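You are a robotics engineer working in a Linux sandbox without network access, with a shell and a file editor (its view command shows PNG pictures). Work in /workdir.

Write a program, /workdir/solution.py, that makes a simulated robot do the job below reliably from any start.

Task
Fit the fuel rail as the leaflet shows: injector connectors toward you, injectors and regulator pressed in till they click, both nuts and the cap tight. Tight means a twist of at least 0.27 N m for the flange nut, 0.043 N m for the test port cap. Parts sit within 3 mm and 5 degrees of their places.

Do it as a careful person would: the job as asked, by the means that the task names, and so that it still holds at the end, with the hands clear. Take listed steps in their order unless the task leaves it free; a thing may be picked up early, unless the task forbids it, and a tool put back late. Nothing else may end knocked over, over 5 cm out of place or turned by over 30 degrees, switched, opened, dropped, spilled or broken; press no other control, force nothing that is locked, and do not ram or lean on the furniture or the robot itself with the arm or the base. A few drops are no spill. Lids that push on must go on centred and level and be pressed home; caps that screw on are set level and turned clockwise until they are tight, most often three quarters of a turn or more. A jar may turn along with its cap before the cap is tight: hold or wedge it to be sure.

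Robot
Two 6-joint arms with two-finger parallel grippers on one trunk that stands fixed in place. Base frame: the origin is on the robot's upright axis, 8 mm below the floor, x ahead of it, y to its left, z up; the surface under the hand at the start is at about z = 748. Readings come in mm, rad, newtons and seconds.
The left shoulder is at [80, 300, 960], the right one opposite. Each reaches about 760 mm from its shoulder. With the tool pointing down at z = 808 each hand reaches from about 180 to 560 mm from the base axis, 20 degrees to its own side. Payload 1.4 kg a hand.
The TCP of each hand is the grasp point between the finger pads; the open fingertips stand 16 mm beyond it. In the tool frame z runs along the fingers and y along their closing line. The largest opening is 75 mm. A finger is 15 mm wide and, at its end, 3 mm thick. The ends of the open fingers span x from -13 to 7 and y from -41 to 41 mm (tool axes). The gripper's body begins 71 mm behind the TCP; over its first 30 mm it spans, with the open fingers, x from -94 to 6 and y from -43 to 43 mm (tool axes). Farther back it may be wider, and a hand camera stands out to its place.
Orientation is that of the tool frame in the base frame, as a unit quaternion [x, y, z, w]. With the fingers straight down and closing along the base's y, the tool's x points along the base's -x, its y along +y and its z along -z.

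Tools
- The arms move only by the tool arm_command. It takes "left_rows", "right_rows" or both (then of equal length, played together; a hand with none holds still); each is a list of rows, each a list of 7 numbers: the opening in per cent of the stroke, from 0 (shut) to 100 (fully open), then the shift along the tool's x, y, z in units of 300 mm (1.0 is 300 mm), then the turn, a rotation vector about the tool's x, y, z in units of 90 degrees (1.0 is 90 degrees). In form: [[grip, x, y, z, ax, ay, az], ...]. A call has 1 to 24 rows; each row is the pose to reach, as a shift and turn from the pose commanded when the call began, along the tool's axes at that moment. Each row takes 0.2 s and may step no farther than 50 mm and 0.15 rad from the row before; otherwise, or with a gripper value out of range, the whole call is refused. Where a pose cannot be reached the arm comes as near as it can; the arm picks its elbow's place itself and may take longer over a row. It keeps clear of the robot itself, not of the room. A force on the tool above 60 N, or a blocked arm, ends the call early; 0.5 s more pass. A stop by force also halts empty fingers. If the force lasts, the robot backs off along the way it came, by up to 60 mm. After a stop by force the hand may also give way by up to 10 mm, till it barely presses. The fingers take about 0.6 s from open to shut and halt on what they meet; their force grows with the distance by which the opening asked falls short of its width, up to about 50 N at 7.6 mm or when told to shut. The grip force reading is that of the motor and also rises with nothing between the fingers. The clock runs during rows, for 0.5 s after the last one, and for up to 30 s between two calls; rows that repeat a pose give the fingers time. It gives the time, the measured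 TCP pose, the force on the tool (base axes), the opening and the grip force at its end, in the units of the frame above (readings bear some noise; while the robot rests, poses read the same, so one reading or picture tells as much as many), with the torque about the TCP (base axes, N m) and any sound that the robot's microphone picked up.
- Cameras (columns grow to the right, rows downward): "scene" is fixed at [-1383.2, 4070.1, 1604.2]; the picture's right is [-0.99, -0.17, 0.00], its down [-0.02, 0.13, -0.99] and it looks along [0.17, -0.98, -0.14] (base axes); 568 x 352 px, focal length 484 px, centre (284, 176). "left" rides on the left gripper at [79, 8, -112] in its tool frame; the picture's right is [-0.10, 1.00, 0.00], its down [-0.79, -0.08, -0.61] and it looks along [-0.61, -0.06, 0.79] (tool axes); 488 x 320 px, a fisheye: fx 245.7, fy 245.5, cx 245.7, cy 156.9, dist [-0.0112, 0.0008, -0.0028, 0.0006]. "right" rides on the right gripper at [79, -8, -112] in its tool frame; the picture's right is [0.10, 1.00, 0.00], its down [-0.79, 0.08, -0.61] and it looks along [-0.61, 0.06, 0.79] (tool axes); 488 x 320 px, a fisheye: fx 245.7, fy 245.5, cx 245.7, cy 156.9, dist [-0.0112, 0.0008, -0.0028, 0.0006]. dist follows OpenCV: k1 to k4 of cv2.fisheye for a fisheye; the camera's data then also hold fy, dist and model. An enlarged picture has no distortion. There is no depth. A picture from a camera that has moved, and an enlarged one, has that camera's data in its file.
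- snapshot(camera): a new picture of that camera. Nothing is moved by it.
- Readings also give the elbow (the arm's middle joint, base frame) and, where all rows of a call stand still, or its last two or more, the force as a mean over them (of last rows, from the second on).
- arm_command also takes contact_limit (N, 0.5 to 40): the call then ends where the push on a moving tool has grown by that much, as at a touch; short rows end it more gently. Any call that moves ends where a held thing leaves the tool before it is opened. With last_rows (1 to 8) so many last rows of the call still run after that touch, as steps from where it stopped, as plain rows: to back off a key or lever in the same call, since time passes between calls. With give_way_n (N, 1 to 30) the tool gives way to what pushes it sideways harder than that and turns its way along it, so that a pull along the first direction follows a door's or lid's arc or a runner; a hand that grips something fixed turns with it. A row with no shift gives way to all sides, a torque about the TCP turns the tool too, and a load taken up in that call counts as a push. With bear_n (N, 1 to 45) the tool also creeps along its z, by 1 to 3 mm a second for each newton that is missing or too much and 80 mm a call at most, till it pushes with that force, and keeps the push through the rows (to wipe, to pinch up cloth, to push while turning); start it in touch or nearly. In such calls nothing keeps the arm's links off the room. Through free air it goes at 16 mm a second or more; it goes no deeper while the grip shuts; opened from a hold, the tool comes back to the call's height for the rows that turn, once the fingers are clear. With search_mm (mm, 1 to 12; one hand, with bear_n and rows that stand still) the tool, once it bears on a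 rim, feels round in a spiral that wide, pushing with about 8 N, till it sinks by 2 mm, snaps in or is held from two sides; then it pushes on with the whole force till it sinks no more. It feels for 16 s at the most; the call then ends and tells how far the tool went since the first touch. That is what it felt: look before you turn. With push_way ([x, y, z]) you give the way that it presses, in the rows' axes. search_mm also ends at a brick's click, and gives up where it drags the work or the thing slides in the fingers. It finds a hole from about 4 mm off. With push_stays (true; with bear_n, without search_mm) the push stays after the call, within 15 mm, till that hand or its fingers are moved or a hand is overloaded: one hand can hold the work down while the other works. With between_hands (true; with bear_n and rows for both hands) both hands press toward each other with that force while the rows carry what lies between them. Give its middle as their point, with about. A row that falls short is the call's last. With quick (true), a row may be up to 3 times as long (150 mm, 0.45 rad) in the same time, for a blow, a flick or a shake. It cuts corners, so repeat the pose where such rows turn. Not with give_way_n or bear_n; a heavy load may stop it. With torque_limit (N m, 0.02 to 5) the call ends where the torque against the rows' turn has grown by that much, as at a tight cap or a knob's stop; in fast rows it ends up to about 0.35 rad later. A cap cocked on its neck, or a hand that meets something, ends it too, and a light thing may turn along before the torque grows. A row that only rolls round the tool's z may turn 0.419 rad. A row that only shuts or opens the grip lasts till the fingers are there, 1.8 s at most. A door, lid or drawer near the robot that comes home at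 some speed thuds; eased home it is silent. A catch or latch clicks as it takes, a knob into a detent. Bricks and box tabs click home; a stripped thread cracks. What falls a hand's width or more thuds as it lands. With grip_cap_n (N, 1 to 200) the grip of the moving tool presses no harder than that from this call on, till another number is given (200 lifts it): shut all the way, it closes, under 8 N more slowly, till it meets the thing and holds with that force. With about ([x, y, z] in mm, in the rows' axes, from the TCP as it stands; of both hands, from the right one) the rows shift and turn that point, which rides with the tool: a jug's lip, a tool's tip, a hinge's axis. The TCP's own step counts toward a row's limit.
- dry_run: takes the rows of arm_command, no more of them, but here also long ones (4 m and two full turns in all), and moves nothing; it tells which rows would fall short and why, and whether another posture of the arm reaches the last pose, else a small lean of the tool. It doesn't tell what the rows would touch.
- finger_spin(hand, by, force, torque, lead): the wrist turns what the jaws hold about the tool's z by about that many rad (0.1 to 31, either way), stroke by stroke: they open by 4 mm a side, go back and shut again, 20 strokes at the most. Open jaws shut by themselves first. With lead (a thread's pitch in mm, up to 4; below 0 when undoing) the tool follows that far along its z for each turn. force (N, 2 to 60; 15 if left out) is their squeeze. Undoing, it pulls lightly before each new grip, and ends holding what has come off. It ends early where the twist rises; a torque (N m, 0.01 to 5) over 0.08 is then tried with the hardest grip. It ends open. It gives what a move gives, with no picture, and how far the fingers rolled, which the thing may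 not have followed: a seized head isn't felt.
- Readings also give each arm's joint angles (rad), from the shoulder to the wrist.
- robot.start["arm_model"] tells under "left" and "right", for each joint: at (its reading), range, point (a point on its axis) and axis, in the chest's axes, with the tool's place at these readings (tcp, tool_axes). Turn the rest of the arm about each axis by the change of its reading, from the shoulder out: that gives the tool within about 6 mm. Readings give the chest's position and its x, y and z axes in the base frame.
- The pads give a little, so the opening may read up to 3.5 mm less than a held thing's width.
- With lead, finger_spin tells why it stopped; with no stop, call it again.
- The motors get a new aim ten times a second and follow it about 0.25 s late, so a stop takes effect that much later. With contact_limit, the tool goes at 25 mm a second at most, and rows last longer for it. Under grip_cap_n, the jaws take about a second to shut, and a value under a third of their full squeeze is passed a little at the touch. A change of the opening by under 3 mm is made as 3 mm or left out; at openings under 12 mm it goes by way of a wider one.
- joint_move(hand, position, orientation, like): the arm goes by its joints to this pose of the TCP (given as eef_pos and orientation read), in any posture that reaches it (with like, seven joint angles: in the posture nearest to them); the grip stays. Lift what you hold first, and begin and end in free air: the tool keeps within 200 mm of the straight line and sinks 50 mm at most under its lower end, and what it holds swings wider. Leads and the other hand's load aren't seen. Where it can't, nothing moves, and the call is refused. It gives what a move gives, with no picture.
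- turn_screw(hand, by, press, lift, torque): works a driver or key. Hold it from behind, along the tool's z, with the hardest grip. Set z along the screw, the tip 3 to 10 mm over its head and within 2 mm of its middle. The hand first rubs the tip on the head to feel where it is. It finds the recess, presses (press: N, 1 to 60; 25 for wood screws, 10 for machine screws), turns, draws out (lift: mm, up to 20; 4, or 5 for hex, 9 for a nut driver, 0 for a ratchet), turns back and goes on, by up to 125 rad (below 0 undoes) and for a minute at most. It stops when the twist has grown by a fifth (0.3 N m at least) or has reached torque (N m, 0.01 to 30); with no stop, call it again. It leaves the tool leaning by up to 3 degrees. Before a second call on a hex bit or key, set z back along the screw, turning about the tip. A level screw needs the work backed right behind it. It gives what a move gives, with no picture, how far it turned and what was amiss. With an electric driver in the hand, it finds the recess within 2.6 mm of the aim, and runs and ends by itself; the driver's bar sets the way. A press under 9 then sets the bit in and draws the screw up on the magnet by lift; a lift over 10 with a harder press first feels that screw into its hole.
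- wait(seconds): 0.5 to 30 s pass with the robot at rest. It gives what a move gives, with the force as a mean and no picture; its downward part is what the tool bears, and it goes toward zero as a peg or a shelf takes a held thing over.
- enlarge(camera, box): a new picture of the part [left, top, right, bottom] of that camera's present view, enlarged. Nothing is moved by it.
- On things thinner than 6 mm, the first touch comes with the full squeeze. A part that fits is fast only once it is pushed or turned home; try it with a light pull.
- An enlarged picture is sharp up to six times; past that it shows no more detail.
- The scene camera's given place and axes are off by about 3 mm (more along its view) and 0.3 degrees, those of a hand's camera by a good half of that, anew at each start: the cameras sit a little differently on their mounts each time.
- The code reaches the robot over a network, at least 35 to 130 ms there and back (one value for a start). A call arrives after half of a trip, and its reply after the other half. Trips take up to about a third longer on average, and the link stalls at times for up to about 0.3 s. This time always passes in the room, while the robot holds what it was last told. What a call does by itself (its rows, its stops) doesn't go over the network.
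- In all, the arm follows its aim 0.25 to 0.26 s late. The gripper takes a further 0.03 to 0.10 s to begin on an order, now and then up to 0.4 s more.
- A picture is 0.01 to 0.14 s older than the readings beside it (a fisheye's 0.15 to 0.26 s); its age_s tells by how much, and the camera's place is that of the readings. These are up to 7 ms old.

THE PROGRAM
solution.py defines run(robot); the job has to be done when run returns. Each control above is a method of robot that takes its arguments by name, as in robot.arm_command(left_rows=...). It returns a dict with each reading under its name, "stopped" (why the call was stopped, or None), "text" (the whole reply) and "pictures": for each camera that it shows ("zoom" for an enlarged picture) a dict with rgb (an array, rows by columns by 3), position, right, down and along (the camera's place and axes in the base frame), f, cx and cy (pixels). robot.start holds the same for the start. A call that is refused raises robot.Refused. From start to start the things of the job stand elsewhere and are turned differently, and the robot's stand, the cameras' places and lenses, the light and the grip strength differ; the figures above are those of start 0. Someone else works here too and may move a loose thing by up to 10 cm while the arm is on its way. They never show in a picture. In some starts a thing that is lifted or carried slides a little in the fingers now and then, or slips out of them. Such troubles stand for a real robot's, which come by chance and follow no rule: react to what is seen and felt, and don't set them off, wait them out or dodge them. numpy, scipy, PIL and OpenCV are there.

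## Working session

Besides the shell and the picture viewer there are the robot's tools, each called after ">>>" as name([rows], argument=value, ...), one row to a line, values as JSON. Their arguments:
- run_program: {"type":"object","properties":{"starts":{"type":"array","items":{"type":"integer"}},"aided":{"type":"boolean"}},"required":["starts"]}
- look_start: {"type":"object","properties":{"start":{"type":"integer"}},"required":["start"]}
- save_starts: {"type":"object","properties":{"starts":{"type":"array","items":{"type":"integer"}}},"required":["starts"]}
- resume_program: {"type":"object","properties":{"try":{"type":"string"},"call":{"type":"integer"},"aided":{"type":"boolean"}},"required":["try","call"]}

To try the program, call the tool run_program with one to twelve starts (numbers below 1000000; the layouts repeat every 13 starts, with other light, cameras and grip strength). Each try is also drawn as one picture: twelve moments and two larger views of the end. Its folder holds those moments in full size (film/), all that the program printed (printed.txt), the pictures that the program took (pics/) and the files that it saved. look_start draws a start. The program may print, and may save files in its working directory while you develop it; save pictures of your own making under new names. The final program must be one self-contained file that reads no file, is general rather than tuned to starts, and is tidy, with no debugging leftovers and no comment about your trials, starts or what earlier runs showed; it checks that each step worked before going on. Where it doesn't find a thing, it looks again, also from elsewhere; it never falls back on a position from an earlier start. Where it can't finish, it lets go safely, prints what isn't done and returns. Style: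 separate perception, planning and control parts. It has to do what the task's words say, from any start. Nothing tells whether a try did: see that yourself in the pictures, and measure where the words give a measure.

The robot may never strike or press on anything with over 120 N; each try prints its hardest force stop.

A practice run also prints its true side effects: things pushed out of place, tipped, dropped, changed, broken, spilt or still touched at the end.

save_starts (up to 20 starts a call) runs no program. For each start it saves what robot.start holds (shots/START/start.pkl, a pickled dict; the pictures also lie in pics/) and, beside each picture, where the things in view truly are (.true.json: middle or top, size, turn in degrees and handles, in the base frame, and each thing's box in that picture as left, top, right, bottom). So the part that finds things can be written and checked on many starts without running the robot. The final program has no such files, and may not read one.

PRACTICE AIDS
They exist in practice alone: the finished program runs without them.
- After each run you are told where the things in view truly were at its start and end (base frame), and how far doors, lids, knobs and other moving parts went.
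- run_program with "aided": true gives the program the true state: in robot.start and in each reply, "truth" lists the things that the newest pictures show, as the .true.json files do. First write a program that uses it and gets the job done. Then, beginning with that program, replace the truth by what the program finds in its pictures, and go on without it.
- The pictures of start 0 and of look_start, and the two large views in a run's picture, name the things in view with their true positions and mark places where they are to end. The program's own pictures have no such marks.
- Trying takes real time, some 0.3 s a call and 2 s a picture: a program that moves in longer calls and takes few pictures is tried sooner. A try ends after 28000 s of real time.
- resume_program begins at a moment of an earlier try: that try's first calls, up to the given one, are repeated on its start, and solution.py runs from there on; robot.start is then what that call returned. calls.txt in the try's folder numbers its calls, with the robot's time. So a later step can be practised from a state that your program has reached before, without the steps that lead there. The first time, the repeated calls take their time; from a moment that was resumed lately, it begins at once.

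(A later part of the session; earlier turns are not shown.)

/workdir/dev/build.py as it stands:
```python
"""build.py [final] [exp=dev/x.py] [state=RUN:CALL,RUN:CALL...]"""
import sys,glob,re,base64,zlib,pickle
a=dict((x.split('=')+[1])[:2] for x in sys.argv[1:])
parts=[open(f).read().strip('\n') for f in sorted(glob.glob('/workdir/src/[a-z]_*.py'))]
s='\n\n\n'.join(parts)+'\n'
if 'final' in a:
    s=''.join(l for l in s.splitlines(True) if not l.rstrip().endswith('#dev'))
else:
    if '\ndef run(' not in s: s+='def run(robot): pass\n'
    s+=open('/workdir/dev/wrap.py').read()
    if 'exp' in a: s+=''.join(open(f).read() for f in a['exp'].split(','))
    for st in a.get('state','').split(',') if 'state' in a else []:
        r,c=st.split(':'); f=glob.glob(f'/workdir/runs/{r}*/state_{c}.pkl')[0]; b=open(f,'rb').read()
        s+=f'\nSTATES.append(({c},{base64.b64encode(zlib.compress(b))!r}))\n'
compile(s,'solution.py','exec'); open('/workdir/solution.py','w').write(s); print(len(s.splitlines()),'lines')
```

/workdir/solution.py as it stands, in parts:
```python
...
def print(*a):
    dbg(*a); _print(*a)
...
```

>>> run_program(starts=[163,137,124])

```text
start 163: the program ran to its end; ended at 835 s after 289 calls; force stops 0; side effects: none; picture: runs/076_start163/film.png
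truly, at the start (base frame, mm): injector seal middle [378.0, 291.0, 772.0], turned -85.0 degrees; injector seal middle [437.0, 296.0, 772.0], turned -85.0 degrees; injector seal middle [496.0, 302.0, 772.0], turned -85.0 degrees; injector seal middle [555.0, 307.0, 772.0], turned -85.0 degrees; fuel rail middle [414.0, -12.0, 763.0], turned -80.0 degrees; rail spacer middle [407.0, -294.0, 772.0], turned -82.0 degrees; rail spacer middle [466.0, -285.0, 772.0], turned -82.0 degrees; green injector middle [521.0, 186.0, 750.0], turned 90.0 degrees; green injector middle [660.0, 177.0, 750.0], turned -110.0 degrees; green injector middle [490.0, 363.0, 750.0], turned -150.0 degrees; green injector middle [381.0, 385.0, 750.0], turned 115.0 degrees; flange nut middle [416.0, -356.0, 764.0], turned -82.0 degrees; flange nut middle [475.0, -348.0, 764.0], turned -82.0 degrees; pressure regulator middle [679.0, -117.0, 758.0], turned 39.0 degrees; test port cap middle [538.0, -339.0, 768.0], turned -82.0 degrees; rail parts block middle [500.0, -312.0, 754.0], turned -82.0 degrees
truly, at the end (base frame, mm): injector seal middle [378.0, 291.0, 772.0], turned -85.0 degrees; injector seal middle [437.0, 296.0, 772.0], turned -85.0 degrees; injector seal middle [496.0, 302.0, 772.0], turned -85.0 degrees; injector seal middle [555.0, 307.0, 772.0], turned -85.0 degrees; fuel rail middle [414.0, -12.0, 763.0], turned -80.0 degrees; rail spacer middle [407.0, -294.0, 772.0], turned -82.0 degrees; rail spacer middle [466.0, -285.0, 772.0], turned -82.0 degrees; green injector middle [521.0, 186.0, 750.0], turned 90.0 degrees; green injector middle [425.0, 227.0, 777.0], turned -62.0 degrees; green injector middle [490.0, 363.0, 750.0], turned -150.0 degrees; green injector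 middle [381.0, 385.0, 750.0], turned 115.0 degrees; flange nut middle [416.0, -356.0, 764.0], turned -82.0 degrees; flange nut middle [475.0, -348.0, 764.0], turned -82.0 degrees; pressure regulator middle [696.0, -207.0, 759.0], turned 141.0 degrees; test port cap middle [538.0, -339.0, 768.0], turned -82.0 degrees; nut driver middle [546.0, -473.0, 812.0], turned -89.0 degrees
REG [ 697. -213.  761.] [ 160. -218.   20.] False

start 137: the program ran to its end; ended at 455 s after 171 calls; force stops 0; side effects: none; picture: runs/076_start137/film.png
truly, at the start (base frame, mm): injector seal middle [378.0, 291.0, 772.0], turned -85.0 degrees; injector seal middle [437.0, 296.0, 772.0], turned -85.0 degrees; injector seal middle [496.0, 302.0, 772.0], turned -85.0 degrees; injector seal middle [555.0, 307.0, 772.0], turned -85.0 degrees; fuel rail middle [414.0, -12.0, 763.0], turned -80.0 degrees; rail spacer middle [407.0, -294.0, 772.0], turned -82.0 degrees; rail spacer middle [466.0, -285.0, 772.0], turned -82.0 degrees; green injector middle [522.0, 186.0, 750.0], turned 93.0 degrees; green injector middle [494.0, 364.0, 750.0], turned -149.0 degrees; green injector middle [384.0, 384.0, 750.0], turned 117.0 degrees; flange nut middle [416.0, -356.0, 764.0], turned -82.0 degrees; flange nut middle [475.0, -348.0, 764.0], turned -82.0 degrees; pressure regulator middle [687.0, -131.0, 759.0], turned 3.0 degrees; test port cap middle [538.0, -339.0, 768.0], turned -82.0 degrees; injector block middle [469.0, 265.0, 754.0], turned -85.0 degrees; rail parts block middle [500.0, -312.0, 754.0], turned -82.0 degrees
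truly, at the end (base frame, mm): injector seal middle [378.0, 291.0, 772.0], turned -85.0 degrees; injector seal middle [437.0, 296.0, 772.0], turned -85.0 degrees; injector seal middle [496.0, 302.0, 772.0], turned -85.0 degrees; injector seal middle [555.0, 307.0, 772.0], turned -85.0 degrees; fuel rail middle [414.0, -12.0, 763.0], turned -80.0 degrees; rail spacer middle [407.0, -294.0, 772.0], turned -82.0 degrees; rail spacer middle [466.0, -285.0, 772.0], turned -82.0 degrees; green injector middle [522.0, 186.0, 750.0], turned 93.0 degrees; green injector middle [421.0, 229.0, 777.0], turned -59.0 degrees; green injector middle [494.0, 364.0, 750.0], turned -149.0 degrees; green injector middle [384.0, 384.0, 750.0], turned 117.0 degrees; flange nut middle [416.0, -356.0, 764.0], turned -82.0 degrees; flange nut middle [475.0, -348.0, 764.0], turned -82.0 degrees; pressure regulator middle [545.0, -282.0, 778.0], turned 13.0 degrees; test port cap middle [538.0, -339.0, 768.0], turned -82.0 degrees; nut driver middle [548.0, -473.0, 812.0], turned -88.0 degrees
REG [ 535. -289.  777.] [ -18. -281.   37.] False

start 124: the program ran to its end; ended at 824 s after 304 calls; force stops 0; side effects: none; picture: runs/076_start124/film.png
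truly, at the start (base frame, mm): injector seal middle [378.0, 291.0, 772.0], turned -85.0 degrees; injector seal middle [437.0, 296.0, 772.0], turned -85.0 degrees; injector seal middle [496.0, 302.0, 772.0], turned -85.0 degrees; injector seal middle [555.0, 307.0, 772.0], turned -85.0 degrees; fuel rail middle [414.0, -12.0, 763.0], turned -80.0 degrees; rail spacer middle [407.0, -294.0, 772.0], turned -82.0 degrees; rail spacer middle [466.0, -285.0, 772.0], turned -82.0 degrees; green injector middle [523.0, 182.0, 754.0], turned 50.0 degrees; green injector middle [657.0, 174.0, 750.0], turned -102.0 degrees; green injector middle [496.0, 364.0, 750.0], turned -145.0 degrees; green injector middle [385.0, 383.0, 750.0], turned 118.0 degrees; flange nut middle [416.0, -356.0, 764.0], turned -82.0 degrees; flange nut middle [475.0, -348.0, 764.0], turned -82.0 degrees; pressure regulator middle [684.0, -131.0, 759.0], turned 2.0 degrees; test port cap middle [538.0, -339.0, 768.0], turned -82.0 degrees; injector block middle [469.0, 265.0, 754.0], turned -85.0 degrees
truly, at the end (base frame, mm): injector seal middle [437.0, 296.0, 772.0], turned -85.0 degrees; injector seal middle [496.0, 302.0, 772.0], turned -85.0 degrees; injector seal middle [555.0, 307.0, 772.0], turned -85.0 degrees; fuel rail middle [414.0, -12.0, 763.0], turned -80.0 degrees; rail spacer middle [407.0, -294.0, 772.0], turned -82.0 degrees; rail spacer middle [466.0, -285.0, 772.0], turned -82.0 degrees; green injector middle [523.0, 182.0, 754.0], turned 50.0 degrees; green injector middle [420.0, 228.0, 777.0], turned -60.0 degrees; green injector middle [496.0, 364.0, 750.0], turned -145.0 degrees; green injector middle [385.0, 383.0, 750.0], turned 118.0 degrees; flange nut middle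 [416.0, -356.0, 764.0], turned -82.0 degrees; flange nut middle [475.0, -348.0, 764.0], turned -82.0 degrees; pressure regulator middle [698.0, -229.0, 758.0], turned 94.0 degrees; test port cap middle [538.0, -339.0, 768.0], turned -82.0 degrees; nut driver middle [543.0, -483.0, 812.0], turned -94.0 degrees; rail parts block middle [500.0, -312.0, 754.0], turned -82.0 degrees
REG [ 698. -237.  762.] [ 164. -242.   19.] False
```

```bash
cd /workdir; for s in 163 137 124; do echo == $s; awk '/FETCH regulator/{p=1} p' runs/076_start$s/dbg.txt | grep -v -E "wider|snatch|see +(manifold|stand|driver|held driver)| way |  at -?[0-9]|nose" | cut -c1-130 | head -60; done
```

```text
== 163
[148] FETCH regulator [ 150.17 -118.68   20.08]
[148]  plan regulator 2.09 Rw13@0,3(56/55>15/6)
[151]    see  regulator m 0.42 n 48 [-2.51 -0.49 -5.17] [-1.02 -1.97  2.47]
[151] SETBACK the regulator is not where it was 
[155]    see  regulator m 0.64 n 221 [ 1.07 -0.74 -4.2 ] [-0.21 -0.29 -0.01]
[156] FETCH regulator [ 150.19 -118.35   20.04]
[156]  plan regulator inf 
[158]    see  regulator m 0.67 n 204 [ 0.19 -1.17 -5.89] [ 0.09  0.17 -0.07]
[159]  plan driver 1.12 R(24/0>24/0)
[161]   room 9.0 0.5050959955038291 [ 0.56 -2.44 -2.45]
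[162]   hidden 0.00
[166]   at grip [ 1.04 -0.04  0.09] [ 6.2 -2.6  0. ]
[167]   gripped 24.4 24.7 [ 0.11 -0.09  0.31] [ 5.17 -1.88  1.78]
[175]   sight [-3.56  1.31  4.87] None
[176]  shove [ 149.96 -118.24   20.06] [ 15.63 -88.63   0.  ] 4.9 [  7.19 -64.6    0.  ] None
[190] patch [ 665.   -200.    764.11] 11 11 11
[193] patch [ 665.   -200.    764.11] 11 11 11
[193] round [0.28 0.14 0.12 0.11 0.08 0.07 0.04 0.03 0.01]
[195] round [0.06]
[195] inspect regulator [ 715.34 -174.68  761.92] right merit 0.16 match 0.16 shown 1.00 376
[199] round [0.07]
[199] inspect regulator [ 715.34 -174.68  761.92] right merit 0.14 match 0.14 shown 1.00 797
[201] round [0.07]
[201] inspect regulator [ 681.52 -168.3   760.12] right merit 0.35 match 0.35 shown 1.00 338
[205] round [0.08]
[205] inspect regulator [ 681.52 -168.3   760.12] right merit 0.31 match 0.31 shown 1.00 577
[207] round [0.07]
[207] inspect regulator [ 681.52 -168.3   760.12] right merit 0.27 match 0.27 shown 0.91 1005
[209] round [0.08]
[209] inspect regulator [ 666.81 -148.26  761.87] right merit 0.28 match 0.29 shown 0.99 336
[212] round [0.07]
[212] inspect regulator [ 666.81 -148.26  761.87] right merit 0.27 match 0.27 shown 0.99 712
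[215] patch [665.   -75.   758.58] 13 25 12
[218] patch [615.   -75.   800.82] 3 3 3
[218] round [0.24 0.2  0.16 0.15 0.14 0.13 0.13 0.13 0.12]
[220] inspect regulator [ 730.04 -119.28  761.66] right merit 0.82 match 0.82 shown 1.00 388
[223] inspect regulator [ 731.14 -117.11  760.22] right merit 0.76 match 0.76 shown 1.00 796
[225]    see  regulator m 0.68 n 449 [-0.73 -0.13 -3.56] [-0.19 -0.1   0.06]
[226]  shove [ 205.77 -118.09   19.84] [ 15.63 -88.63   0.  ] 4.8 [ 15.05 -63.23   0.  ] None
[237] patch [ 715.   -200.    758.58] 10 10 10
[239] patch [ 715.   -200.    758.58] 10 10 10
[239] round [0.19 0.09 0.09 0.09 0.07 0.06 0.06 0.05 0.04]
[241] inspect regulator [ 698.68 -142.99  760.96] right merit 0.71 match 0.71 shown 1.00 411
[244] inspect regulator [ 697.71 -145.42  757.15] right merit 0.69 match 0.69 shown 1.00 805
[246]    see  regulator m 0.69 n 399 [ 0.78  0.18 -2.42] [0.15 0.15 0.17]
[248]  shove [ 166.53 -144.45   19.88] [ 10.35 -38.64   0.  ] 5.1 [ 14.93 -49.81   0.  ] None
[258] patch [ 690.   -225.    758.58] 13 13 13
[261] patch [ 690.   -225.    758.58] 13 13 13
[261] round [0.25 0.14 0.13 0.09 0.08 0.06 0.06 0.05 0.01]
[263] inspect regulator [ 700.82 -213.22  760.91] right merit 0.63 match 0.63 shown 1.00 404
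[267] inspect regulator [ 697.27 -213.53  754.07] right merit 0.67 match 0.67 shown 1.00 800
[269]    see  regulator m 0.71 n 424 [ 0.57  0.84 -2.14] [ 0.19 -0.23  0.15]
[270]  plan driver 1.08 R(31/0>29/0)
[279]   sight [ 5.02  1.31 -1.02] None
[285]   lowered [ 1.39 -0.36 -0.32] [1.2 0.3 5.3]
[289] REG [ 697. -213.  761.] [ 160. -218.   20.] False
[289] wall 934 cpu 212 calls wall 699
== 137
[140] FETCH regulator [ 160.39 -134.47   21.19]
[140]  plan regulator 2.20 Rw40@-2,25(48/47>44/1)
[143]    see  regulator m 0.78 n 147 [-2.64  0.02 -4.16] [ 0.11 -0.2   0.86]
[144]   room 1.4 0.07030806835243482 [-0.2   0.62  4.16]
[145]   hidden 0.70
[148] SETBACK the fingers meet something beside the regulator 
[152]    see  regulator m 0.65 n 282 [ 1.26 -0.84 -3.95] [-0.07  0.16 -0.16]
[153] FETCH regulator [ 157.06 -133.84   21.19]
[153]  plan regulator 2.18 Rw40@-1,27(54/53>38/4)
[155]    see  regulator m 0.84 n 95 [-0.37 -1.2  -4.34] [ 0.05 -0.17  0.56]
[156]   room -0.4 0.05695911514362592 [-3.16  0.95  4.34]
[157]   hidden 0.89
[160]   at grip [-2.61 -1.08 -2.37] [ 2.8 -0.3  2.5]
[161]   gripped 35.1 36.5 [-0.03 -0.39  0.59] [ 7.84 -0.75  0.99]
[163]    see held regulator m 0.44 n 323 [ 2.44  2.56 -0.34] [ 3.08  8.94 10.13]
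[163] round [0.12]
[163]    in hand anew 0.55
[163] SETBACK the regulator is not in the hand as it was taken 
[164] FETCH regulator [ 153.19 -133.79   21.19]
[164]  plan regulator 2.19 Rw40@-1,25(41/39>38/5)
[168]   lowered [-0.53 -1.97  1.45] [-5.2 -0.3  7.3]
[171] REG [ 535. -289.  777.] [ -18. -281.   37.] False
[171] wall 437 cpu 105 calls wall 304
== 124
[143] FETCH regulator [ 157.26 -135.28   21.19]
[143]  plan regulator 2.17 Rw40@-2,28(52/52>37/4)
[146]    see  regulator m 0.77 n 107 [-1.48  0.6  -4.67] [-0.04 -0.24  0.45]
[147]   room 1.6 0.06572480811897265 [-1.01  1.18  4.68]
[148]   hidden 0.84
[151] SETBACK the fingers meet something beside the regulator 
[155]    see  regulator m 0.69 n 419 [ 1.7  -0.89 -6.06] [ 0.11  0.57 -0.13]
[156] FETCH regulator [ 153.99 -132.17   21.19]
[156]  plan regulator inf 
[158]    see  regulator m 0.69 n 415 [ 2.98 -2.26 -6.21] [ 0.03 -0.09  0.08]
[159]  plan driver 1.12 R(25/0>25/0)
[161]   room 9.0 0.4626049373614518 [ 0.68  0.64 -2.69]
[162]   hidden 0.00
[164]   at grip [-0.92 -0.35  0.47] [-7.5  2.4 -0.7]
[165]   gripped 24.1 24.6 [-0.06 -0.26 -0.89] [ 1.41 -0.28  1.22]
[173]   sight [-2.34  1.16  6.1 ] None
[174]  shove [ 155.53 -132.82   21.19] [ 29.58 -63.44   0.  ] 5.0 [ 20.61 -61.65   0.  ] None
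[187] patch [ 690.   -225.    760.49] 13 13 13
[190] patch [ 690.   -225.    760.49] 13 13 13
[190] round [0.21 0.14 0.11 0.07 0.07 0.06 0.05 0.05 0.03]
[192] inspect regulator [ 690.64 -188.71  762.27] right merit 0.65 match 0.65 shown 1.00 395
[195] round [0.1]
[195] inspect regulator [ 691.63 -188.56  759.03] right merit 0.41 match 0.41 shown 1.00 721
[198] round [0.08]
[198] inspect regulator [ 691.63 -188.56  759.03] right merit 0.32 match 0.32 shown 1.00 1183
[201] round [0.07]
[201] inspect regulator [ 691.63 -188.56  759.03] right merit 0.27 match 0.27 shown 1.00 1567
[204] round [0.07]
[204] inspect regulator [ 680.61 -150.36  762.65] right merit 0.27 match 0.27 shown 1.00 382
[207] round [0.06]
[207] inspect regulator [ 680.61 -150.36  762.65] right merit 0.24 match 0.24 shown 1.00 788
[209] round [0.08]
[209] inspect regulator [ 670.61 -177.12  766.19] right merit 0.25 match 0.26 shown 1.00 322
[212] round [0.06]
[212] inspect regulator [ 670.61 -177.12  766.19] right merit 0.24 match 0.24 shown 1.00 758
[214] patch [690.   -75.   760.49] 7 14 7
[216] patch [ 690.   -325.    760.49] 6 9 6
[220] patch [615.   -75.   804.09] 3 5 3
[222] patch [ 715.   -325.    760.49] 1 2 1
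[222] round [0.19 0.19 0.14 0.14 0.14 0.14 0.14 0.13 0.12]
[224] inspect regulator [ 695.89 -236.94  762.24] right merit 0.73 match 0.73 shown 1.00 378
[228] inspect regulator [ 697.9  -236.68  756.6 ] right merit 0.76 match 0.76 shown 1.00 748
[230]    see  regulator m 0.77 n 381 [-0.66 -0.18 -3.49] [-0.01  0.08  0.01]
[230]  plan driver 1.06 R(21/1>23/1)
[238]   sight [-0.94 -0.42  9.9 ] None
[242]   sight [ 4.   -2.74 11.4 ] None
[247]   sight [ 8.32 -2.   10.35] None
[252]   sight [ 5.72 -0.26  9.5 ] None
[257]   sight [ 8.81 -2.55  1.85] None
[262]   sight [-2.46 -0.77 12.89] None
[267]   sight [-1.85 -0.09  9.39] None
[272]   sight [-1.73  1.28  8.22] None
[278]   lowered [-3.67  3.01  5.21] [-7.7  2.6 15.1]
[279]   lowered [-3.61  2.76  5.17] [-7.7  2.4 16.2]
[281]   lowered [-3.57  2.46  5.27] [-5.   1.  16.7]
[283]   lowered [-3.38  2.56  5.31] [-7.9  2.6 16. ]
[286]  plan driver 1.30 R(20/1>21/1)
[294]   sight [-1.64  1.16  3.81] None
[300]   lowered [-0.03  0.49  4.37] [-8.6  2.7  8.9]
[304] REG [ 698. -237.  762.] [ 164. -242.   19.] False
```

```bash
cd /workdir && python3 dev/build.py final && cp solution.py dev/final_077.py && diff dev/final_074.py solution.py; python3 -m pyflakes solution.py 2>&1 | head; grep -n -E "dbg|truly|note\(|open\(|#dev" solution.py | head
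```

```text
3846 lines
2931a2932,2936
>     def hidden(self, arm, part):
>         """Whether the manifold hides most of a part from the arm's camera."""
>         rays = self.outline(part) - place_of(arm.camera)
>         return (self.world.manifold.first_hit(place_of(arm.camera), unit(rays)) < length(rays) - 15).mean() > 0.7
> 
3141c3146,3148
<             part.frame = self.register(arm, part, [arm.look(self.outline(part), 2 + 2 * slack)], pinch, spread(slack, turn))
---
>             if back or not self.hidden(arm, part):
>                 pictures = [arm.look(self.outline(part), 2 + 2 * slack)]
>                 part.frame = self.register(arm, part, pictures, pinch, spread(slack, turn))
3399c3406,3409
<         """Takes the driver from its berth, unless it is in hand, and pushes a part farther from its start."""
---
>         """Takes the driver from its berth, unless it is in hand, and pushes a part farther from its start.
> 
>         A round part is pushed slowly, so that it doesn't roll on.
>         """
3409,3410c3419,3420
<         nose = place_of(arm.load.frame)
<         arm.glide(self.aim(arm, push.stops[1]), pace=6, point=nose)
---
>         nose, pace = place_of(arm.load.frame), 1.5 if part.kind in ROUND else 6
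>         arm.glide(self.aim(arm, push.stops[1]), pace=pace, point=nose)
3413c3423
<             arm.glide(self.aim(arm, stop), pace=6, point=nose)
---
>             arm.glide(self.aim(arm, stop), pace=pace, point=nose)
python3.13: No module named pyflakes
1064:    """Where one arm's fingers and camera truly are for given joint readings.
```

>>> run_program(starts=[172,173,174,175,176,177,178,179,180,181])

```text
start 172: the simulator could not run this start; take another

start 173: the simulator could not run this start; take another

start 174: the simulator could not run this start; take another

start 175: the simulator could not run this start; take another

start 176: the simulator could not run this start; take another

start 177: the simulator could not run this start; take another

start 178: the simulator could not run this start; take another

start 179: the simulator could not run this start; take another

start 180: the simulator could not run this start; take another

start 181: the simulator could not run this start; take another
```

```bash
cd /workdir; ls -d runs/07[6-9]*; ls -la runs/077* 2>/dev/null | head -30; df -h /workdir /tmp | cat; df -i /workdir | cat; free -m; du -sh runs shots dev 2>/dev/null; ps -eo pid,pcpu,pmem,etime,cmd --sort=-pcpu | head -6 | cut -c1-150; cmp solution.py dev/final_077.py && python3 -c "import solution; print('imports', solution.run)"
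```

```text
runs/076_start124
runs/076_start137
runs/076_start163
runs/077_start172
runs/077_start173
runs/077_start174
runs/077_start175
runs/077_start176
runs/077_start177
runs/077_start178
runs/077_start179
runs/077_start180
runs/077_start181
runs/077_start172:
total 244
drwxr-xr-x   4 agent agent   4096 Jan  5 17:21 .
drwxr-xr-x 278 agent agent  12288 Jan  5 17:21 ..
drwxr-xr-x   2 agent agent  20480 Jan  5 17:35 .link
drwxr-xr-x   2 agent agent  12288 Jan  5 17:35 pics
-rw-r--r--   1 agent agent      0 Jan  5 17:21 printed.txt
-rw-r--r--   1 agent agent 199705 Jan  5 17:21 solution.py

runs/077_start173:
total 236
drwxr-xr-x   4 agent agent   4096 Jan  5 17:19 .
drwxr-xr-x 278 agent agent  12288 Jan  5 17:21 ..
drwxr-xr-x   2 agent agent  12288 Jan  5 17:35 .link
drwxr-xr-x   2 agent agent  12288 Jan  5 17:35 pics
-rw-r--r--   1 agent agent      0 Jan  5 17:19 printed.txt
-rw-r--r--   1 agent agent 199705 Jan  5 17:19 solution.py

runs/077_start174:
total 236
drwxr-xr-x   4 agent agent   4096 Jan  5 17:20 .
drwxr-xr-x 278 agent agent  12288 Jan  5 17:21 ..
drwxr-xr-x   2 agent agent  12288 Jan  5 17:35 .link
drwxr-xr-x   2 agent agent  12288 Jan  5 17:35 pics
-rw-r--r--   1 agent agent      0 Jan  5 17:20 printed.txt
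-rw-r--r--   1 agent agent 199705 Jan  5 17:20 solution.py

runs/077_start175:
total 244
drwxr-xr-x   4 agent agent   4096 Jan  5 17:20 .
Filesystem      Size  Used Avail Use% Mounted on
/dev/vda        252G   21G   62G  25% /
/dev/vda        252G   21G   62G  25% /
Filesystem       Inodes  IUsed    IFree IUse% Mounted on
/dev/vda       16777216 149920 16627296    1% /
               total        used        free      shared  buff/cache   available
Mem:            3984         439        3144          13         697        3545
Swap:              0           0           0
19G	runs
49M	shots
2.9M	dev
  PID %CPU %MEM     ELAPSED CMD
    1  0.6  0.4  1-10:29:43 /process_api --firecracker-init --addr 0.0.0.0:2024 --max-ws-buffer-size 32768 --block-local-connections --log-vsock-port 
27719  0.4  0.0    03:33:43 [kdamond.0]
   50  0.1  0.0  1-10:29:43 [kswapd0]
29614  0.0  0.0       10:06 [kworker/0:0-virtio_vsock]
imports <function run at 0x7fa3e3f53a60>
```

```bash
cd /workdir && for d in runs/077*; do echo $d $(stat -c %y $d/solution.py | cut -c12-19) $(ls $d/pics/*.png | wc -l) $(stat -c %y $(ls -t $d/pics/*.png | head -1) | cut -c12-19) $(wc -c < $d/printed.txt); done; for d in runs/074*; do echo $d $(stat -c %y $d/solution.py | cut -c12-19) $(stat -c %y $d/calls.txt | cut -c12-19) $(ls $d/pics/*.png | wc -l); done; for r in 060 064 066 070; do echo $r $(ls -d runs/${r}_* | wc -l) $(stat -c %y runs/${r}_*/solution.py | sort | head -1 | cut -c12-19) $(stat -c %y runs/${r}_*/calls.txt | sort | tail -1 | cut -c12-19) $(cat runs/${r}_*/calls.txt | wc -l); done; ls -d runs/075* 2>/dev/null
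```

```text
runs/077_start172 17:21:28 109 00:00:00 0
runs/077_start173 17:19:59 91 00:00:00 0
runs/077_start174 17:20:50 94 00:00:00 0
runs/077_start175 17:20:21 125 00:00:00 0
runs/077_start176 17:19:56 114 00:00:00 0
runs/077_start177 17:21:39 89 00:00:00 0
runs/077_start178 17:20:52 117 00:00:00 0
runs/077_start179 17:21:19 119 00:00:00 0
runs/077_start180 17:21:18 112 00:00:00 0
runs/077_start181 17:20:20 129 00:00:00 0
runs/074_start162 15:19:44 00:00:00 388
runs/074_start163 15:18:06 00:00:00 550
runs/074_start164 15:17:57 00:00:00 405
runs/074_start165 15:19:07 00:00:00 361
runs/074_start166 15:18:06 00:00:00 353
runs/074_start167 15:20:03 00:00:00 364
runs/074_start168 15:17:52 00:00:00 366
runs/074_start169 15:19:07 00:00:00 477
runs/074_start170 15:19:08 00:00:00 367
runs/074_start171 15:19:04 00:00:00 564
060 8 23:33:46 00:00:00 9159
064 9 05:31:44 00:00:00 11999
066 9 08:07:17 00:00:00 11192
070 10 10:23:40 00:00:00 13120
```

>>> run_program(starts=[182,183,184,185,186,187,188,189,190,191])

```text
start 182: the program ran to its end; ended at 3611 s after 1500 calls; force stops 0; side effects: none; picture: runs/078_start182/film.png
truly, at the start (base frame, mm): injector seal middle [384.0, 270.0, 783.0], turned -88.0 degrees; injector seal middle [448.0, 273.0, 783.0], turned -88.0 degrees; injector seal middle [512.0, 275.0, 783.0], turned -88.0 degrees; injector seal middle [576.0, 277.0, 783.0], turned -88.0 degrees; fuel rail middle [411.0, -49.0, 773.0], turned -85.0 degrees; rail spacer middle [414.0, -302.0, 783.0], turned -87.0 degrees; rail spacer middle [478.0, -300.0, 783.0], turned -87.0 degrees; green injector middle [507.0, 388.0, 759.0], turned 49.0 degrees; green injector middle [662.0, 383.0, 759.0], turned 115.0 degrees;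 green injector middle [685.0, 210.0, 759.0], turned -62.0 degrees; flange nut middle [417.0, -371.0, 774.0], turned -87.0 degrees; flange nut middle [481.0, -368.0, 774.0], turned -87.0 degrees; pressure regulator middle [384.0, -466.0, 768.0], turned 94.0 degrees; test port cap middle [550.0, -365.0, 778.0], turned -87.0 degrees; injector block middle [482.0, 236.0, 763.0], turned -88.0 degrees; rail parts block middle [511.0, -332.0, 763.0], turned -87.0 degrees
truly, at the end (base frame, mm): injector seal middle [530.0, -189.0, 824.0], turned -133.0 degrees; injector seal middle [520.0, 84.0, 824.0], turned 123.0 degrees; injector seal middle [527.0, -98.0, 825.0], turned -133.0 degrees; injector seal middle [523.0, -6.0, 824.0], turned -148.0 degrees; fuel rail middle [547.0, -41.0, 900.0], turned -88.0 degrees; green injector middle [521.0, -189.0, 850.0], turned -88.0 degrees; green injector middle [511.0, 84.0, 850.0], turned -87.0 degrees; green injector middle [518.0, -98.0, 850.0], turned -87.0 degrees; green injector middle [514.0, -7.0, 850.0], turned -89.0 degrees; flange nut middle [573.0, -141.0, 899.0], turned 102.0 degrees; flange nut middle [566.0, 40.0, 899.0], turned 104.0 degrees; pressure regulator middle [531.0, -213.0, 939.0], turned 161.0 degrees; nut driver middle [554.0, -497.0, 826.0], turned -66.0 degrees; rail parts block middle [512.0, -332.0, 763.0], turned -87.0 degrees; injector block middle [482.0, 236.0, 763.0], turned -88.0 degrees; nut driver stand middle [554.0, -496.0, 767.0], turned -66.0 degrees
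The fuel rail is fitted.

start 183: the program ran to its end; ended at 2739 s after 1159 calls; force stops 0; side effects: none; picture: runs/078_start183/film.png
truly, at the start (base frame, mm): injector seal middle [285.0, 106.0, 771.0], turned -85.0 degrees; injector seal middle [347.0, 111.0, 771.0], turned -85.0 degrees; injector seal middle [408.0, 116.0, 771.0], turned -85.0 degrees; injector seal middle [469.0, 122.0, 771.0], turned -85.0 degrees; fuel rail middle [313.0, -208.0, 762.0], turned -79.0 degrees; rail spacer middle [261.0, -496.0, 772.0], turned -88.0 degrees; rail spacer middle [322.0, -494.0, 772.0], turned -88.0 degrees; green injector middle [448.0, -65.0, 757.0], turned 136.0 degrees; green injector middle [249.0, 159.0, 749.0], turned -58.0 degrees; green injector middle [553.0, -200.0, 754.0], turned 13.0 degrees; green injector middle [525.0, 128.0, 749.0], turned 173.0 degrees; flange nut middle [263.0, -562.0, 763.0], turned -88.0 degrees; flange nut middle [324.0, -560.0, 763.0], turned -88.0 degrees; pressure regulator middle [577.0, -415.0, 756.0], turned -14.0 degrees; test port cap middle [391.0, -557.0, 767.0], turned -88.0 degrees; rail parts block middle [354.0, -526.0, 753.0], turned -88.0 degrees
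truly, at the end (base frame, mm): injector seal middle [415.0, -296.0, 811.0], turned -62.0 degrees; injector seal middle [411.0, -384.0, 811.0], turned 27.0 degrees; injector seal middle [418.0, -209.0, 811.0], turned -92.0 degrees; injector seal middle [422.0, -123.0, 811.0], turned -168.0 degrees; fuel rail middle [438.0, -243.0, 883.0], turned -92.0 degrees; rail spacer middle [464.0, -168.0, 861.0], turned 132.0 degrees; green injector middle [410.0, -209.0, 836.0], turned -92.0 degrees; green injector middle [406.0, -296.0, 836.0], turned -92.0 degrees; green injector middle [403.0, -383.0, 836.0], turned -92.0 degrees; green injector middle [413.0, -122.0, 836.0], turned -92.0 degrees; flange nut middle [456.0, -342.0, 882.0], turned -176.0 degrees; flange nut middle [463.0, -168.0, 882.0], turned -130.0 degrees; pressure regulator middle [410.0, -407.0, 921.0], turned 164.0 degrees; test port cap middle [422.0, -100.0, 906.0], turned -124.0 degrees; rail parts block middle [354.0, -526.0, 753.0], turned -88.0 degrees; nut driver middle [433.0, -722.0, 813.0], turned -74.0 degrees
The fuel rail is fitted.

start 184: the program ran to its end; ended at 2691 s after 1156 calls; force stops 0; side effects: none; picture: runs/078_start184/film.png
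truly, at the start (base frame, mm): injector seal middle [534.0, 359.0, 763.0], turned -77.0 degrees; injector seal middle [589.0, 372.0, 763.0], turned -77.0 degrees; injector seal middle [643.0, 384.0, 763.0], turned -77.0 degrees; injector seal middle [698.0, 396.0, 763.0], turned -77.0 degrees; fuel rail middle [373.0, 100.0, 755.0], turned -91.0 degrees; rail spacer middle [360.0, -251.0, 764.0], turned -93.0 degrees; rail spacer middle [416.0, -254.0, 764.0], turned -93.0 degrees; green injector middle [463.0, 377.0, 743.0], turned 168.0 degrees; green injector middle [578.0, 92.0, 776.0], turned 178.0 degrees; green injector middle [632.0, -38.0, 748.0], turned 9.0 degrees; flange nut middle [357.0, -311.0, 756.0], turned -93.0 degrees; flange nut middle [413.0, -314.0, 756.0], turned -93.0 degrees; pressure regulator middle [495.0, -159.0, 758.0], turned 164.0 degrees; test port cap middle [473.0, -317.0, 760.0], turned -93.0 degrees; rail parts block middle [442.0, -286.0, 747.0], turned -93.0 degrees; nut driver middle [417.0, -436.0, 802.0], turned -93.0 degrees
truly, at the end (base frame, mm): injector seal middle [501.0, -112.0, 800.0], turned -110.0 degrees; injector seal middle [521.0, 126.0, 800.0], turned -51.0 degrees; injector seal middle [514.0, 47.0, 800.0], turned -35.0 degrees; injector seal middle [508.0, -33.0, 800.0], turned -95.0 degrees; fuel rail middle [531.0, 16.0, 866.0], turned -95.0 degrees; rail spacer middle [543.0, -75.0, 846.0], turned -125.0 degrees; rail spacer middle [556.0, 83.0, 846.0], turned -109.0 degrees; green injector middle [493.0, -111.0, 823.0], turned -94.0 degrees; green injector middle [506.0, 48.0, 823.0], turned -95.0 degrees; green injector middle [500.0, -31.0, 823.0], turned -96.0 degrees; green injector middle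 [513.0, 127.0, 823.0], turned -95.0 degrees; flange nut middle [543.0, -75.0, 865.0], turned 84.0 degrees; flange nut middle [557.0, 83.0, 865.0], turned 10.0 degrees; pressure regulator middle [500.0, -133.0, 900.0], turned -125.0 degrees; test port cap middle [522.0, 147.0, 887.0], turned -151.0 degrees; nut driver middle [417.0, -436.0, 802.0], turned -93.0 degrees
The fuel rail is fitted.

start 185: the program ran to its end; ended at 2625 s after 1161 calls; force stops 0; side effects: none; picture: runs/078_start185/film.png
truly, at the start (base frame, mm): injector seal middle [431.0, 233.0, 763.0], turned -67.0 degrees; injector seal middle [486.0, 257.0, 763.0], turned -67.0 degrees; injector seal middle [541.0, 280.0, 763.0], turned -67.0 degrees; injector seal middle [596.0, 304.0, 763.0], turned -67.0 degrees; fuel rail middle [395.0, -80.0, 754.0], turned -95.0 degrees; rail spacer middle [344.0, -320.0, 764.0], turned -91.0 degrees; rail spacer middle [404.0, -322.0, 764.0], turned -91.0 degrees; green injector middle [570.0, 87.0, 750.0], turned -110.0 degrees; green injector middle [667.0, 280.0, 741.0], turned -152.0 degrees; green injector middle [287.0, 255.0, 741.0], turned 180.0 degrees; green injector middle [515.0, 332.0, 741.0], turned -12.0 degrees; flange nut middle [343.0, -384.0, 755.0], turned -91.0 degrees; flange nut middle [403.0, -385.0, 755.0], turned -91.0 degrees; pressure regulator middle [469.0, -327.0, 767.0], turned -91.0 degrees; test port cap middle [467.0, -387.0, 759.0], turned -91.0 degrees; rail parts block middle [433.0, -354.0, 745.0], turned -91.0 degrees
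truly, at the end (base frame, mm): injector seal middle [492.0, -210.0, 802.0], turned -103.0 degrees; injector seal middle [491.0, -126.0, 802.0], turned -128.0 degrees; injector seal middle [489.0, 44.0, 802.0], turned -60.0 degrees; injector seal middle [489.0, -41.0, 802.0], turned -89.0 degrees; fuel rail middle [511.0, -73.0, 872.0], turned -90.0 degrees; rail spacer middle [534.0, -167.0, 851.0], turned -74.0 degrees; rail spacer middle [530.0, 1.0, 851.0], turned -60.0 degrees; green injector middle [480.0, 43.0, 826.0], turned -89.0 degrees; green injector middle [482.0, -41.0, 826.0], turned -89.0 degrees; green injector middle [484.0, -210.0, 826.0], turned -89.0 degrees; green injector middle [483.0, -126.0, 826.0], turned -89.0 degrees; flange nut middle [533.0, -167.0, 871.0], turned 94.0 degrees; flange nut middle [531.0, 2.0, 871.0], turned 105.0 degrees; pressure regulator middle [492.0, -233.0, 909.0], turned -59.0 degrees; test port cap middle [489.0, 65.0, 894.0], turned 127.0 degrees; nut driver middle [465.0, -521.0, 804.0], turned -88.0 degrees
The fuel rail is fitted.

start 186: the program ran to its end; ended at 2243 s after 871 calls; force stops 2, the hardest at 68 N; side effects: none; picture: runs/078_start186/film.png
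truly, at the start (base frame, mm): injector seal middle [388.0, 308.0, 780.0], turned -90.0 degrees; injector seal middle [452.0, 308.0, 780.0], turned -90.0 degrees; injector seal middle [516.0, 309.0, 780.0], turned -90.0 degrees; injector seal middle [581.0, 309.0, 780.0], turned -90.0 degrees; fuel rail middle [409.0, -25.0, 770.0], turned -91.0 degrees; rail spacer middle [393.0, -276.0, 780.0], turned -90.0 degrees; rail spacer middle [457.0, -275.0, 780.0], turned -90.0 degrees; green injector middle [318.0, 208.0, 756.0], turned 154.0 degrees; green injector middle [487.0, 402.0, 756.0], turned -39.0 degrees; flange nut middle [394.0, -344.0, 771.0], turned -90.0 degrees; flange nut middle [458.0, -343.0, 771.0], turned -90.0 degrees; pressure regulator middle [580.0, -206.0, 774.0], turned -41.0 degrees; test port cap middle [527.0, -343.0, 775.0], turned -90.0 degrees; rail parts block middle [489.0, -309.0, 760.0], turned -90.0 degrees; nut driver middle [462.0, -475.0, 823.0], turned -104.0 degrees; nut driver stand middle [462.0, -475.0, 764.0], turned -104.0 degrees
truly, at the end (base frame, mm): injector seal middle [521.0, -155.0, 821.0], turned -134.0 degrees; injector seal middle [518.0, 118.0, 821.0], turned 150.0 degrees; injector seal middle [521.0, -65.0, 822.0], turned -120.0 degrees; injector seal middle [520.0, 26.0, 822.0], turned -134.0 degrees; fuel rail middle [422.0, 238.0, 784.0], turned -91.0 degrees; rail spacer middle [565.0, -110.0, 874.0], turned -118.0 degrees; rail spacer middle [565.0, 73.0, 874.0], turned -122.0 degrees; green injector middle [512.0, -155.0, 847.0], turned -89.0 degrees; green injector middle [511.0, -64.0, 847.0], turned -89.0 degrees; green injector middle [510.0, 117.0, 847.0], turned -89.0 degrees; green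 injector middle [511.0, 27.0, 847.0], turned -90.0 degrees; flange nut middle [394.0, -344.0, 771.0], turned -90.0 degrees; flange nut middle [458.0, -344.0, 771.0], turned -90.0 degrees; pressure regulator middle [580.0, -206.0, 774.0], turned -41.0 degrees; test port cap middle [527.0, -343.0, 775.0], turned -90.0 degrees; nut driver middle [462.0, -475.0, 823.0], turned -88.0 degrees
Not fitted: 1 rail, 2 nut, 1 cap, 1 regulator

start 187: the program ran to its end; ended at 3329 s after 1489 calls; force stops 0; side effects: none; picture: runs/078_start187/film.png
truly, at the start (base frame, mm): injector seal middle [417.0, 251.0, 761.0], turned -79.0 degrees; injector seal middle [472.0, 262.0, 761.0], turned -79.0 degrees; injector seal middle [527.0, 272.0, 761.0], turned -79.0 degrees; injector seal middle [582.0, 283.0, 761.0], turned -79.0 degrees; fuel rail middle [459.0, -45.0, 753.0], turned 91.0 degrees; rail spacer middle [502.0, -302.0, 762.0], turned -92.0 degrees; rail spacer middle [558.0, -304.0, 762.0], turned -92.0 degrees; green injector middle [376.0, -57.0, 741.0], turned -59.0 degrees; green injector middle [700.0, 284.0, 741.0], turned 0.0 degrees; green injector middle [446.0, 342.0, 741.0], turned -48.0 degrees; flange nut middle [499.0, -361.0, 754.0], turned -92.0 degrees; flange nut middle [555.0, -364.0, 754.0], turned -92.0 degrees; pressure regulator middle [621.0, -257.0, 748.0], turned -67.0 degrees; test port cap middle [616.0, -366.0, 758.0], turned -92.0 degrees; injector block middle [505.0, 235.0, 744.0], turned -79.0 degrees; rail parts block middle [584.0, -335.0, 745.0], turned -92.0 degrees
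truly, at the end (base frame, mm): injector seal middle [570.0, -155.0, 798.0], turned -116.0 degrees; injector seal middle [560.0, 83.0, 798.0], turned -43.0 degrees; injector seal middle [566.0, -75.0, 798.0], turned -58.0 degrees; injector seal middle [563.0, 4.0, 798.0], turned -57.0 degrees; fuel rail middle [584.0, -25.0, 864.0], turned -88.0 degrees; rail spacer middle [607.0, -113.0, 843.0], turned -119.0 degrees; green injector middle [561.0, -155.0, 820.0], turned -88.0 degrees; green injector middle [555.0, 4.0, 820.0], turned -88.0 degrees; green injector middle [552.0, 83.0, 820.0], turned -87.0 degrees; green injector middle [558.0, -76.0, 820.0], turned -87.0 degrees; flange nut middle [607.0, -114.0, 863.0], turned -32.0 degrees; flange nut middle [600.0, 45.0, 863.0], turned -44.0 degrees; pressure regulator middle [570.0, -176.0, 898.0], turned -128.0 degrees; nut driver middle [512.0, -484.0, 800.0], turned -80.0 degrees; nut driver stand middle [513.0, -484.0, 747.0], turned -79.0 degrees; injector block middle [505.0, 235.0, 744.0], turned -79.0 degrees
The fuel rail is fitted.

start 188: the program ran to its end; ended at 2734 s after 1227 calls; force stops 0; side effects: none; picture: runs/078_start188/film.png
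truly, at the start (base frame, mm): injector seal middle [431.0, 266.0, 778.0], turned -93.0 degrees; injector seal middle [488.0, 263.0, 778.0], turned -93.0 degrees; injector seal middle [545.0, 259.0, 778.0], turned -93.0 degrees; injector seal middle [602.0, 256.0, 778.0], turned -93.0 degrees; fuel rail middle [352.0, -77.0, 769.0], turned -94.0 degrees; rail spacer middle [446.0, -305.0, 778.0], turned -100.0 degrees; rail spacer middle [502.0, -315.0, 778.0], turned -100.0 degrees; green injector middle [668.0, 188.0, 757.0], turned 87.0 degrees; green injector middle [453.0, 45.0, 758.0], turned -155.0 degrees; green injector middle [509.0, 135.0, 757.0], turned -130.0 degrees; green injector middle [525.0, 344.0, 757.0], turned 71.0 degrees; flange nut middle [435.0, -365.0, 770.0], turned -100.0 degrees; flange nut middle [491.0, -375.0, 770.0], turned -100.0 degrees; pressure regulator middle [658.0, -184.0, 766.0], turned -15.0 degrees; test port cap middle [552.0, -385.0, 774.0], turned -100.0 degrees; nut driver middle [466.0, -514.0, 817.0], turned -130.0 degrees
truly, at the end (base frame, mm): injector seal middle [514.0, -186.0, 815.0], turned -124.0 degrees; injector seal middle [520.0, -105.0, 815.0], turned -141.0 degrees; injector seal middle [531.0, 56.0, 815.0], turned -122.0 degrees; injector seal middle [525.0, -24.0, 815.0], turned -80.0 degrees; fuel rail middle [543.0, -56.0, 882.0], turned -94.0 degrees; rail spacer middle [556.0, -148.0, 861.0], turned -95.0 degrees; green injector middle [518.0, -24.0, 838.0], turned -94.0 degrees; green injector middle [512.0, -104.0, 838.0], turned -95.0 degrees; green injector middle [523.0, 57.0, 838.0], turned -94.0 degrees; green injector middle [506.0, -185.0, 838.0], turned -94.0 degrees; flange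 nut middle [556.0, -148.0, 881.0], turned 151.0 degrees; flange nut middle [568.0, 13.0, 881.0], turned 129.0 degrees; pressure regulator middle [512.0, -207.0, 917.0], turned -9.0 degrees; test port cap middle [533.0, 77.0, 903.0], turned 84.0 degrees; nut driver middle [466.0, -514.0, 817.0], turned -130.0 degrees; nut driver stand middle [466.0, -514.0, 764.0], turned -130.0 degrees
The fuel rail is fitted.

start 189: the program ran to its end; ended at 3982 s after 1599 calls; force stops 0; side effects: none; picture: runs/078_start189/film.png
truly, at the start (base frame, mm): injector seal middle [378.0, 291.0, 772.0], turned -85.0 degrees; injector seal middle [437.0, 296.0, 772.0], turned -85.0 degrees; injector seal middle [496.0, 302.0, 772.0], turned -85.0 degrees; injector seal middle [555.0, 307.0, 772.0], turned -85.0 degrees; fuel rail middle [414.0, -12.0, 763.0], turned -80.0 degrees; rail spacer middle [407.0, -294.0, 772.0], turned -82.0 degrees; rail spacer middle [466.0, -285.0, 772.0], turned -82.0 degrees; green injector middle [520.0, 186.0, 750.0], turned 91.0 degrees; green injector middle [659.0, 175.0, 750.0], turned -98.0 degrees; green injector middle [495.0, 366.0, 750.0], turned -144.0 degrees; green injector middle [385.0, 381.0, 750.0], turned 118.0 degrees; flange nut middle [416.0, -356.0, 764.0], turned -82.0 degrees; flange nut middle [475.0, -348.0, 764.0], turned -82.0 degrees; pressure regulator middle [698.0, -120.0, 760.0], turned 22.0 degrees; test port cap middle [538.0, -339.0, 768.0], turned -82.0 degrees; nut driver middle [548.0, -473.0, 812.0], turned -88.0 degrees
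truly, at the end (base frame, mm): injector seal middle [520.0, 104.0, 810.0], turned 170.0 degrees; injector seal middle [543.0, -147.0, 810.0], turned -100.0 degrees; injector seal middle [535.0, -63.0, 810.0], turned -100.0 degrees; injector seal middle [527.0, 21.0, 810.0], turned -114.0 degrees; fuel rail middle [551.0, -9.0, 880.0], turned -85.0 degrees; green injector middle [526.0, -64.0, 834.0], turned -85.0 degrees; green injector middle [534.0, -147.0, 834.0], turned -85.0 degrees; green injector middle [519.0, 20.0, 834.0], turned -85.0 degrees; green injector middle [511.0, 104.0, 834.0], turned -85.0 degrees; flange nut middle [580.0, -101.0, 879.0], turned -102.0 degrees; flange nut middle [565.0, 66.0, 879.0], turned -90.0 degrees; pressure regulator middle [826.0, -291.0, 758.0], turned 138.0 degrees; nut driver middle [548.0, -473.0, 812.0], turned -90.0 degrees; rail parts block middle [500.0, -312.0, 754.0], turned -82.0 degrees; injector block middle [469.0, 265.0, 754.0], turned -85.0 degrees; nut driver stand middle [547.0, -473.0, 757.0], turned -88.0 degrees
Not fitted: 1 regulator

start 190: the program ran to its end; ended at 2344 s after 1063 calls; force stops 0; side effects: none; picture: runs/078_start190/film.png
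truly, at the start (base frame, mm): injector seal middle [392.0, 172.0, 771.0], turned -92.0 degrees; injector seal middle [449.0, 171.0, 771.0], turned -92.0 degrees; injector seal middle [506.0, 169.0, 771.0], turned -92.0 degrees; injector seal middle [563.0, 168.0, 771.0], turned -92.0 degrees; fuel rail middle [374.0, -123.0, 762.0], turned -100.0 degrees; rail spacer middle [349.0, -365.0, 771.0], turned -93.0 degrees; rail spacer middle [406.0, -368.0, 771.0], turned -93.0 degrees; green injector middle [605.0, 42.0, 753.0], turned 53.0 degrees; green injector middle [434.0, 258.0, 750.0], turned 163.0 degrees; green injector middle [664.0, -178.0, 750.0], turned 162.0 degrees; green injector middle [636.0, 233.0, 750.0], turned 110.0 degrees; flange nut middle [346.0, -426.0, 763.0], turned -93.0 degrees; flange nut middle [403.0, -428.0, 763.0], turned -93.0 degrees; pressure regulator middle [467.0, -374.0, 774.0], turned -93.0 degrees; test port cap middle [465.0, -431.0, 767.0], turned -93.0 degrees; rail parts block middle [433.0, -399.0, 754.0], turned -93.0 degrees
truly, at the end (base frame, mm): injector seal middle [502.0, -276.0, 808.0], turned -105.0 degrees; injector seal middle [505.0, -195.0, 808.0], turned -94.0 degrees; injector seal middle [507.0, -114.0, 808.0], turned -75.0 degrees; injector seal middle [509.0, -33.0, 808.0], turned -136.0 degrees; fuel rail middle [525.0, -145.0, 875.0], turned -92.0 degrees; rail spacer middle [544.0, -236.0, 854.0], turned 27.0 degrees; rail spacer middle [548.0, -74.0, 854.0], turned -95.0 degrees; green injector middle [496.0, -194.0, 831.0], turned -92.0 degrees; green injector middle [494.0, -275.0, 831.0], turned -91.0 degrees; green injector middle [501.0, -33.0, 831.0], turned -92.0 degrees; green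 injector middle [498.0, -114.0, 831.0], turned -91.0 degrees; flange nut middle [543.0, -236.0, 874.0], turned 72.0 degrees; flange nut middle [547.0, -75.0, 874.0], turned 104.0 degrees; pressure regulator middle [501.0, -297.0, 909.0], turned -98.0 degrees; test port cap middle [509.0, -12.0, 896.0], turned -22.0 degrees; rail parts block middle [433.0, -399.0, 754.0], turned -93.0 degrees
The fuel rail is fitted.

start 191: the program ran to its end; ended at 2791 s after 1175 calls; force stops 0; side effects: none; picture: runs/078_start191/film.png
truly, at the start (base frame, mm): injector seal middle [334.0, 389.0, 765.0], turned -104.0 degrees; injector seal middle [389.0, 375.0, 765.0], turned -104.0 degrees; injector seal middle [444.0, 361.0, 765.0], turned -104.0 degrees; injector seal middle [499.0, 348.0, 765.0], turned -104.0 degrees; fuel rail middle [358.0, 47.0, 757.0], turned -83.0 degrees; rail spacer middle [445.0, -245.0, 766.0], turned -84.0 degrees; rail spacer middle [501.0, -240.0, 766.0], turned -84.0 degrees; green injector middle [293.0, 458.0, 744.0], turned -169.0 degrees; green injector middle [612.0, 211.0, 744.0], turned -28.0 degrees; green injector middle [481.0, 238.0, 745.0], turned 89.0 degrees; green injector middle [356.0, 495.0, 744.0], turned 127.0 degrees; flange nut middle [451.0, -305.0, 758.0], turned -84.0 degrees; flange nut middle [507.0, -300.0, 758.0], turned -84.0 degrees; pressure regulator middle [583.0, -162.0, 752.0], turned -54.0 degrees; test port cap middle [568.0, -294.0, 761.0], turned -84.0 degrees; nut driver middle [463.0, -421.0, 804.0], turned -109.0 degrees
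truly, at the end (base frame, mm): injector seal middle [471.0, 73.0, 802.0], turned -174.0 degrees; injector seal middle [486.0, -87.0, 802.0], turned -174.0 degrees; injector seal middle [478.0, -7.0, 802.0], turned -100.0 degrees; fuel rail middle [493.0, 44.0, 868.0], turned -85.0 degrees; green injector middle [470.0, -8.0, 825.0], turned -85.0 degrees; green injector middle [478.0, -88.0, 825.0], turned -85.0 degrees; green injector middle [463.0, 72.0, 825.0], turned -84.0 degrees; flange nut middle [521.0, -43.0, 867.0], turned -149.0 degrees; pressure regulator middle [488.0, -108.0, 903.0], turned 38.0 degrees; nut driver middle [463.0, -421.0, 804.0], turned -109.0 degrees; injector block middle [408.0, 336.0, 748.0], turned -104.0 degrees; nut driver stand middle [463.0, -421.0, 751.0], turned -109.0 degrees; rail parts block middle [533.0, -267.0, 748.0], turned -84.0 degrees
The fuel rail is fitted.
```

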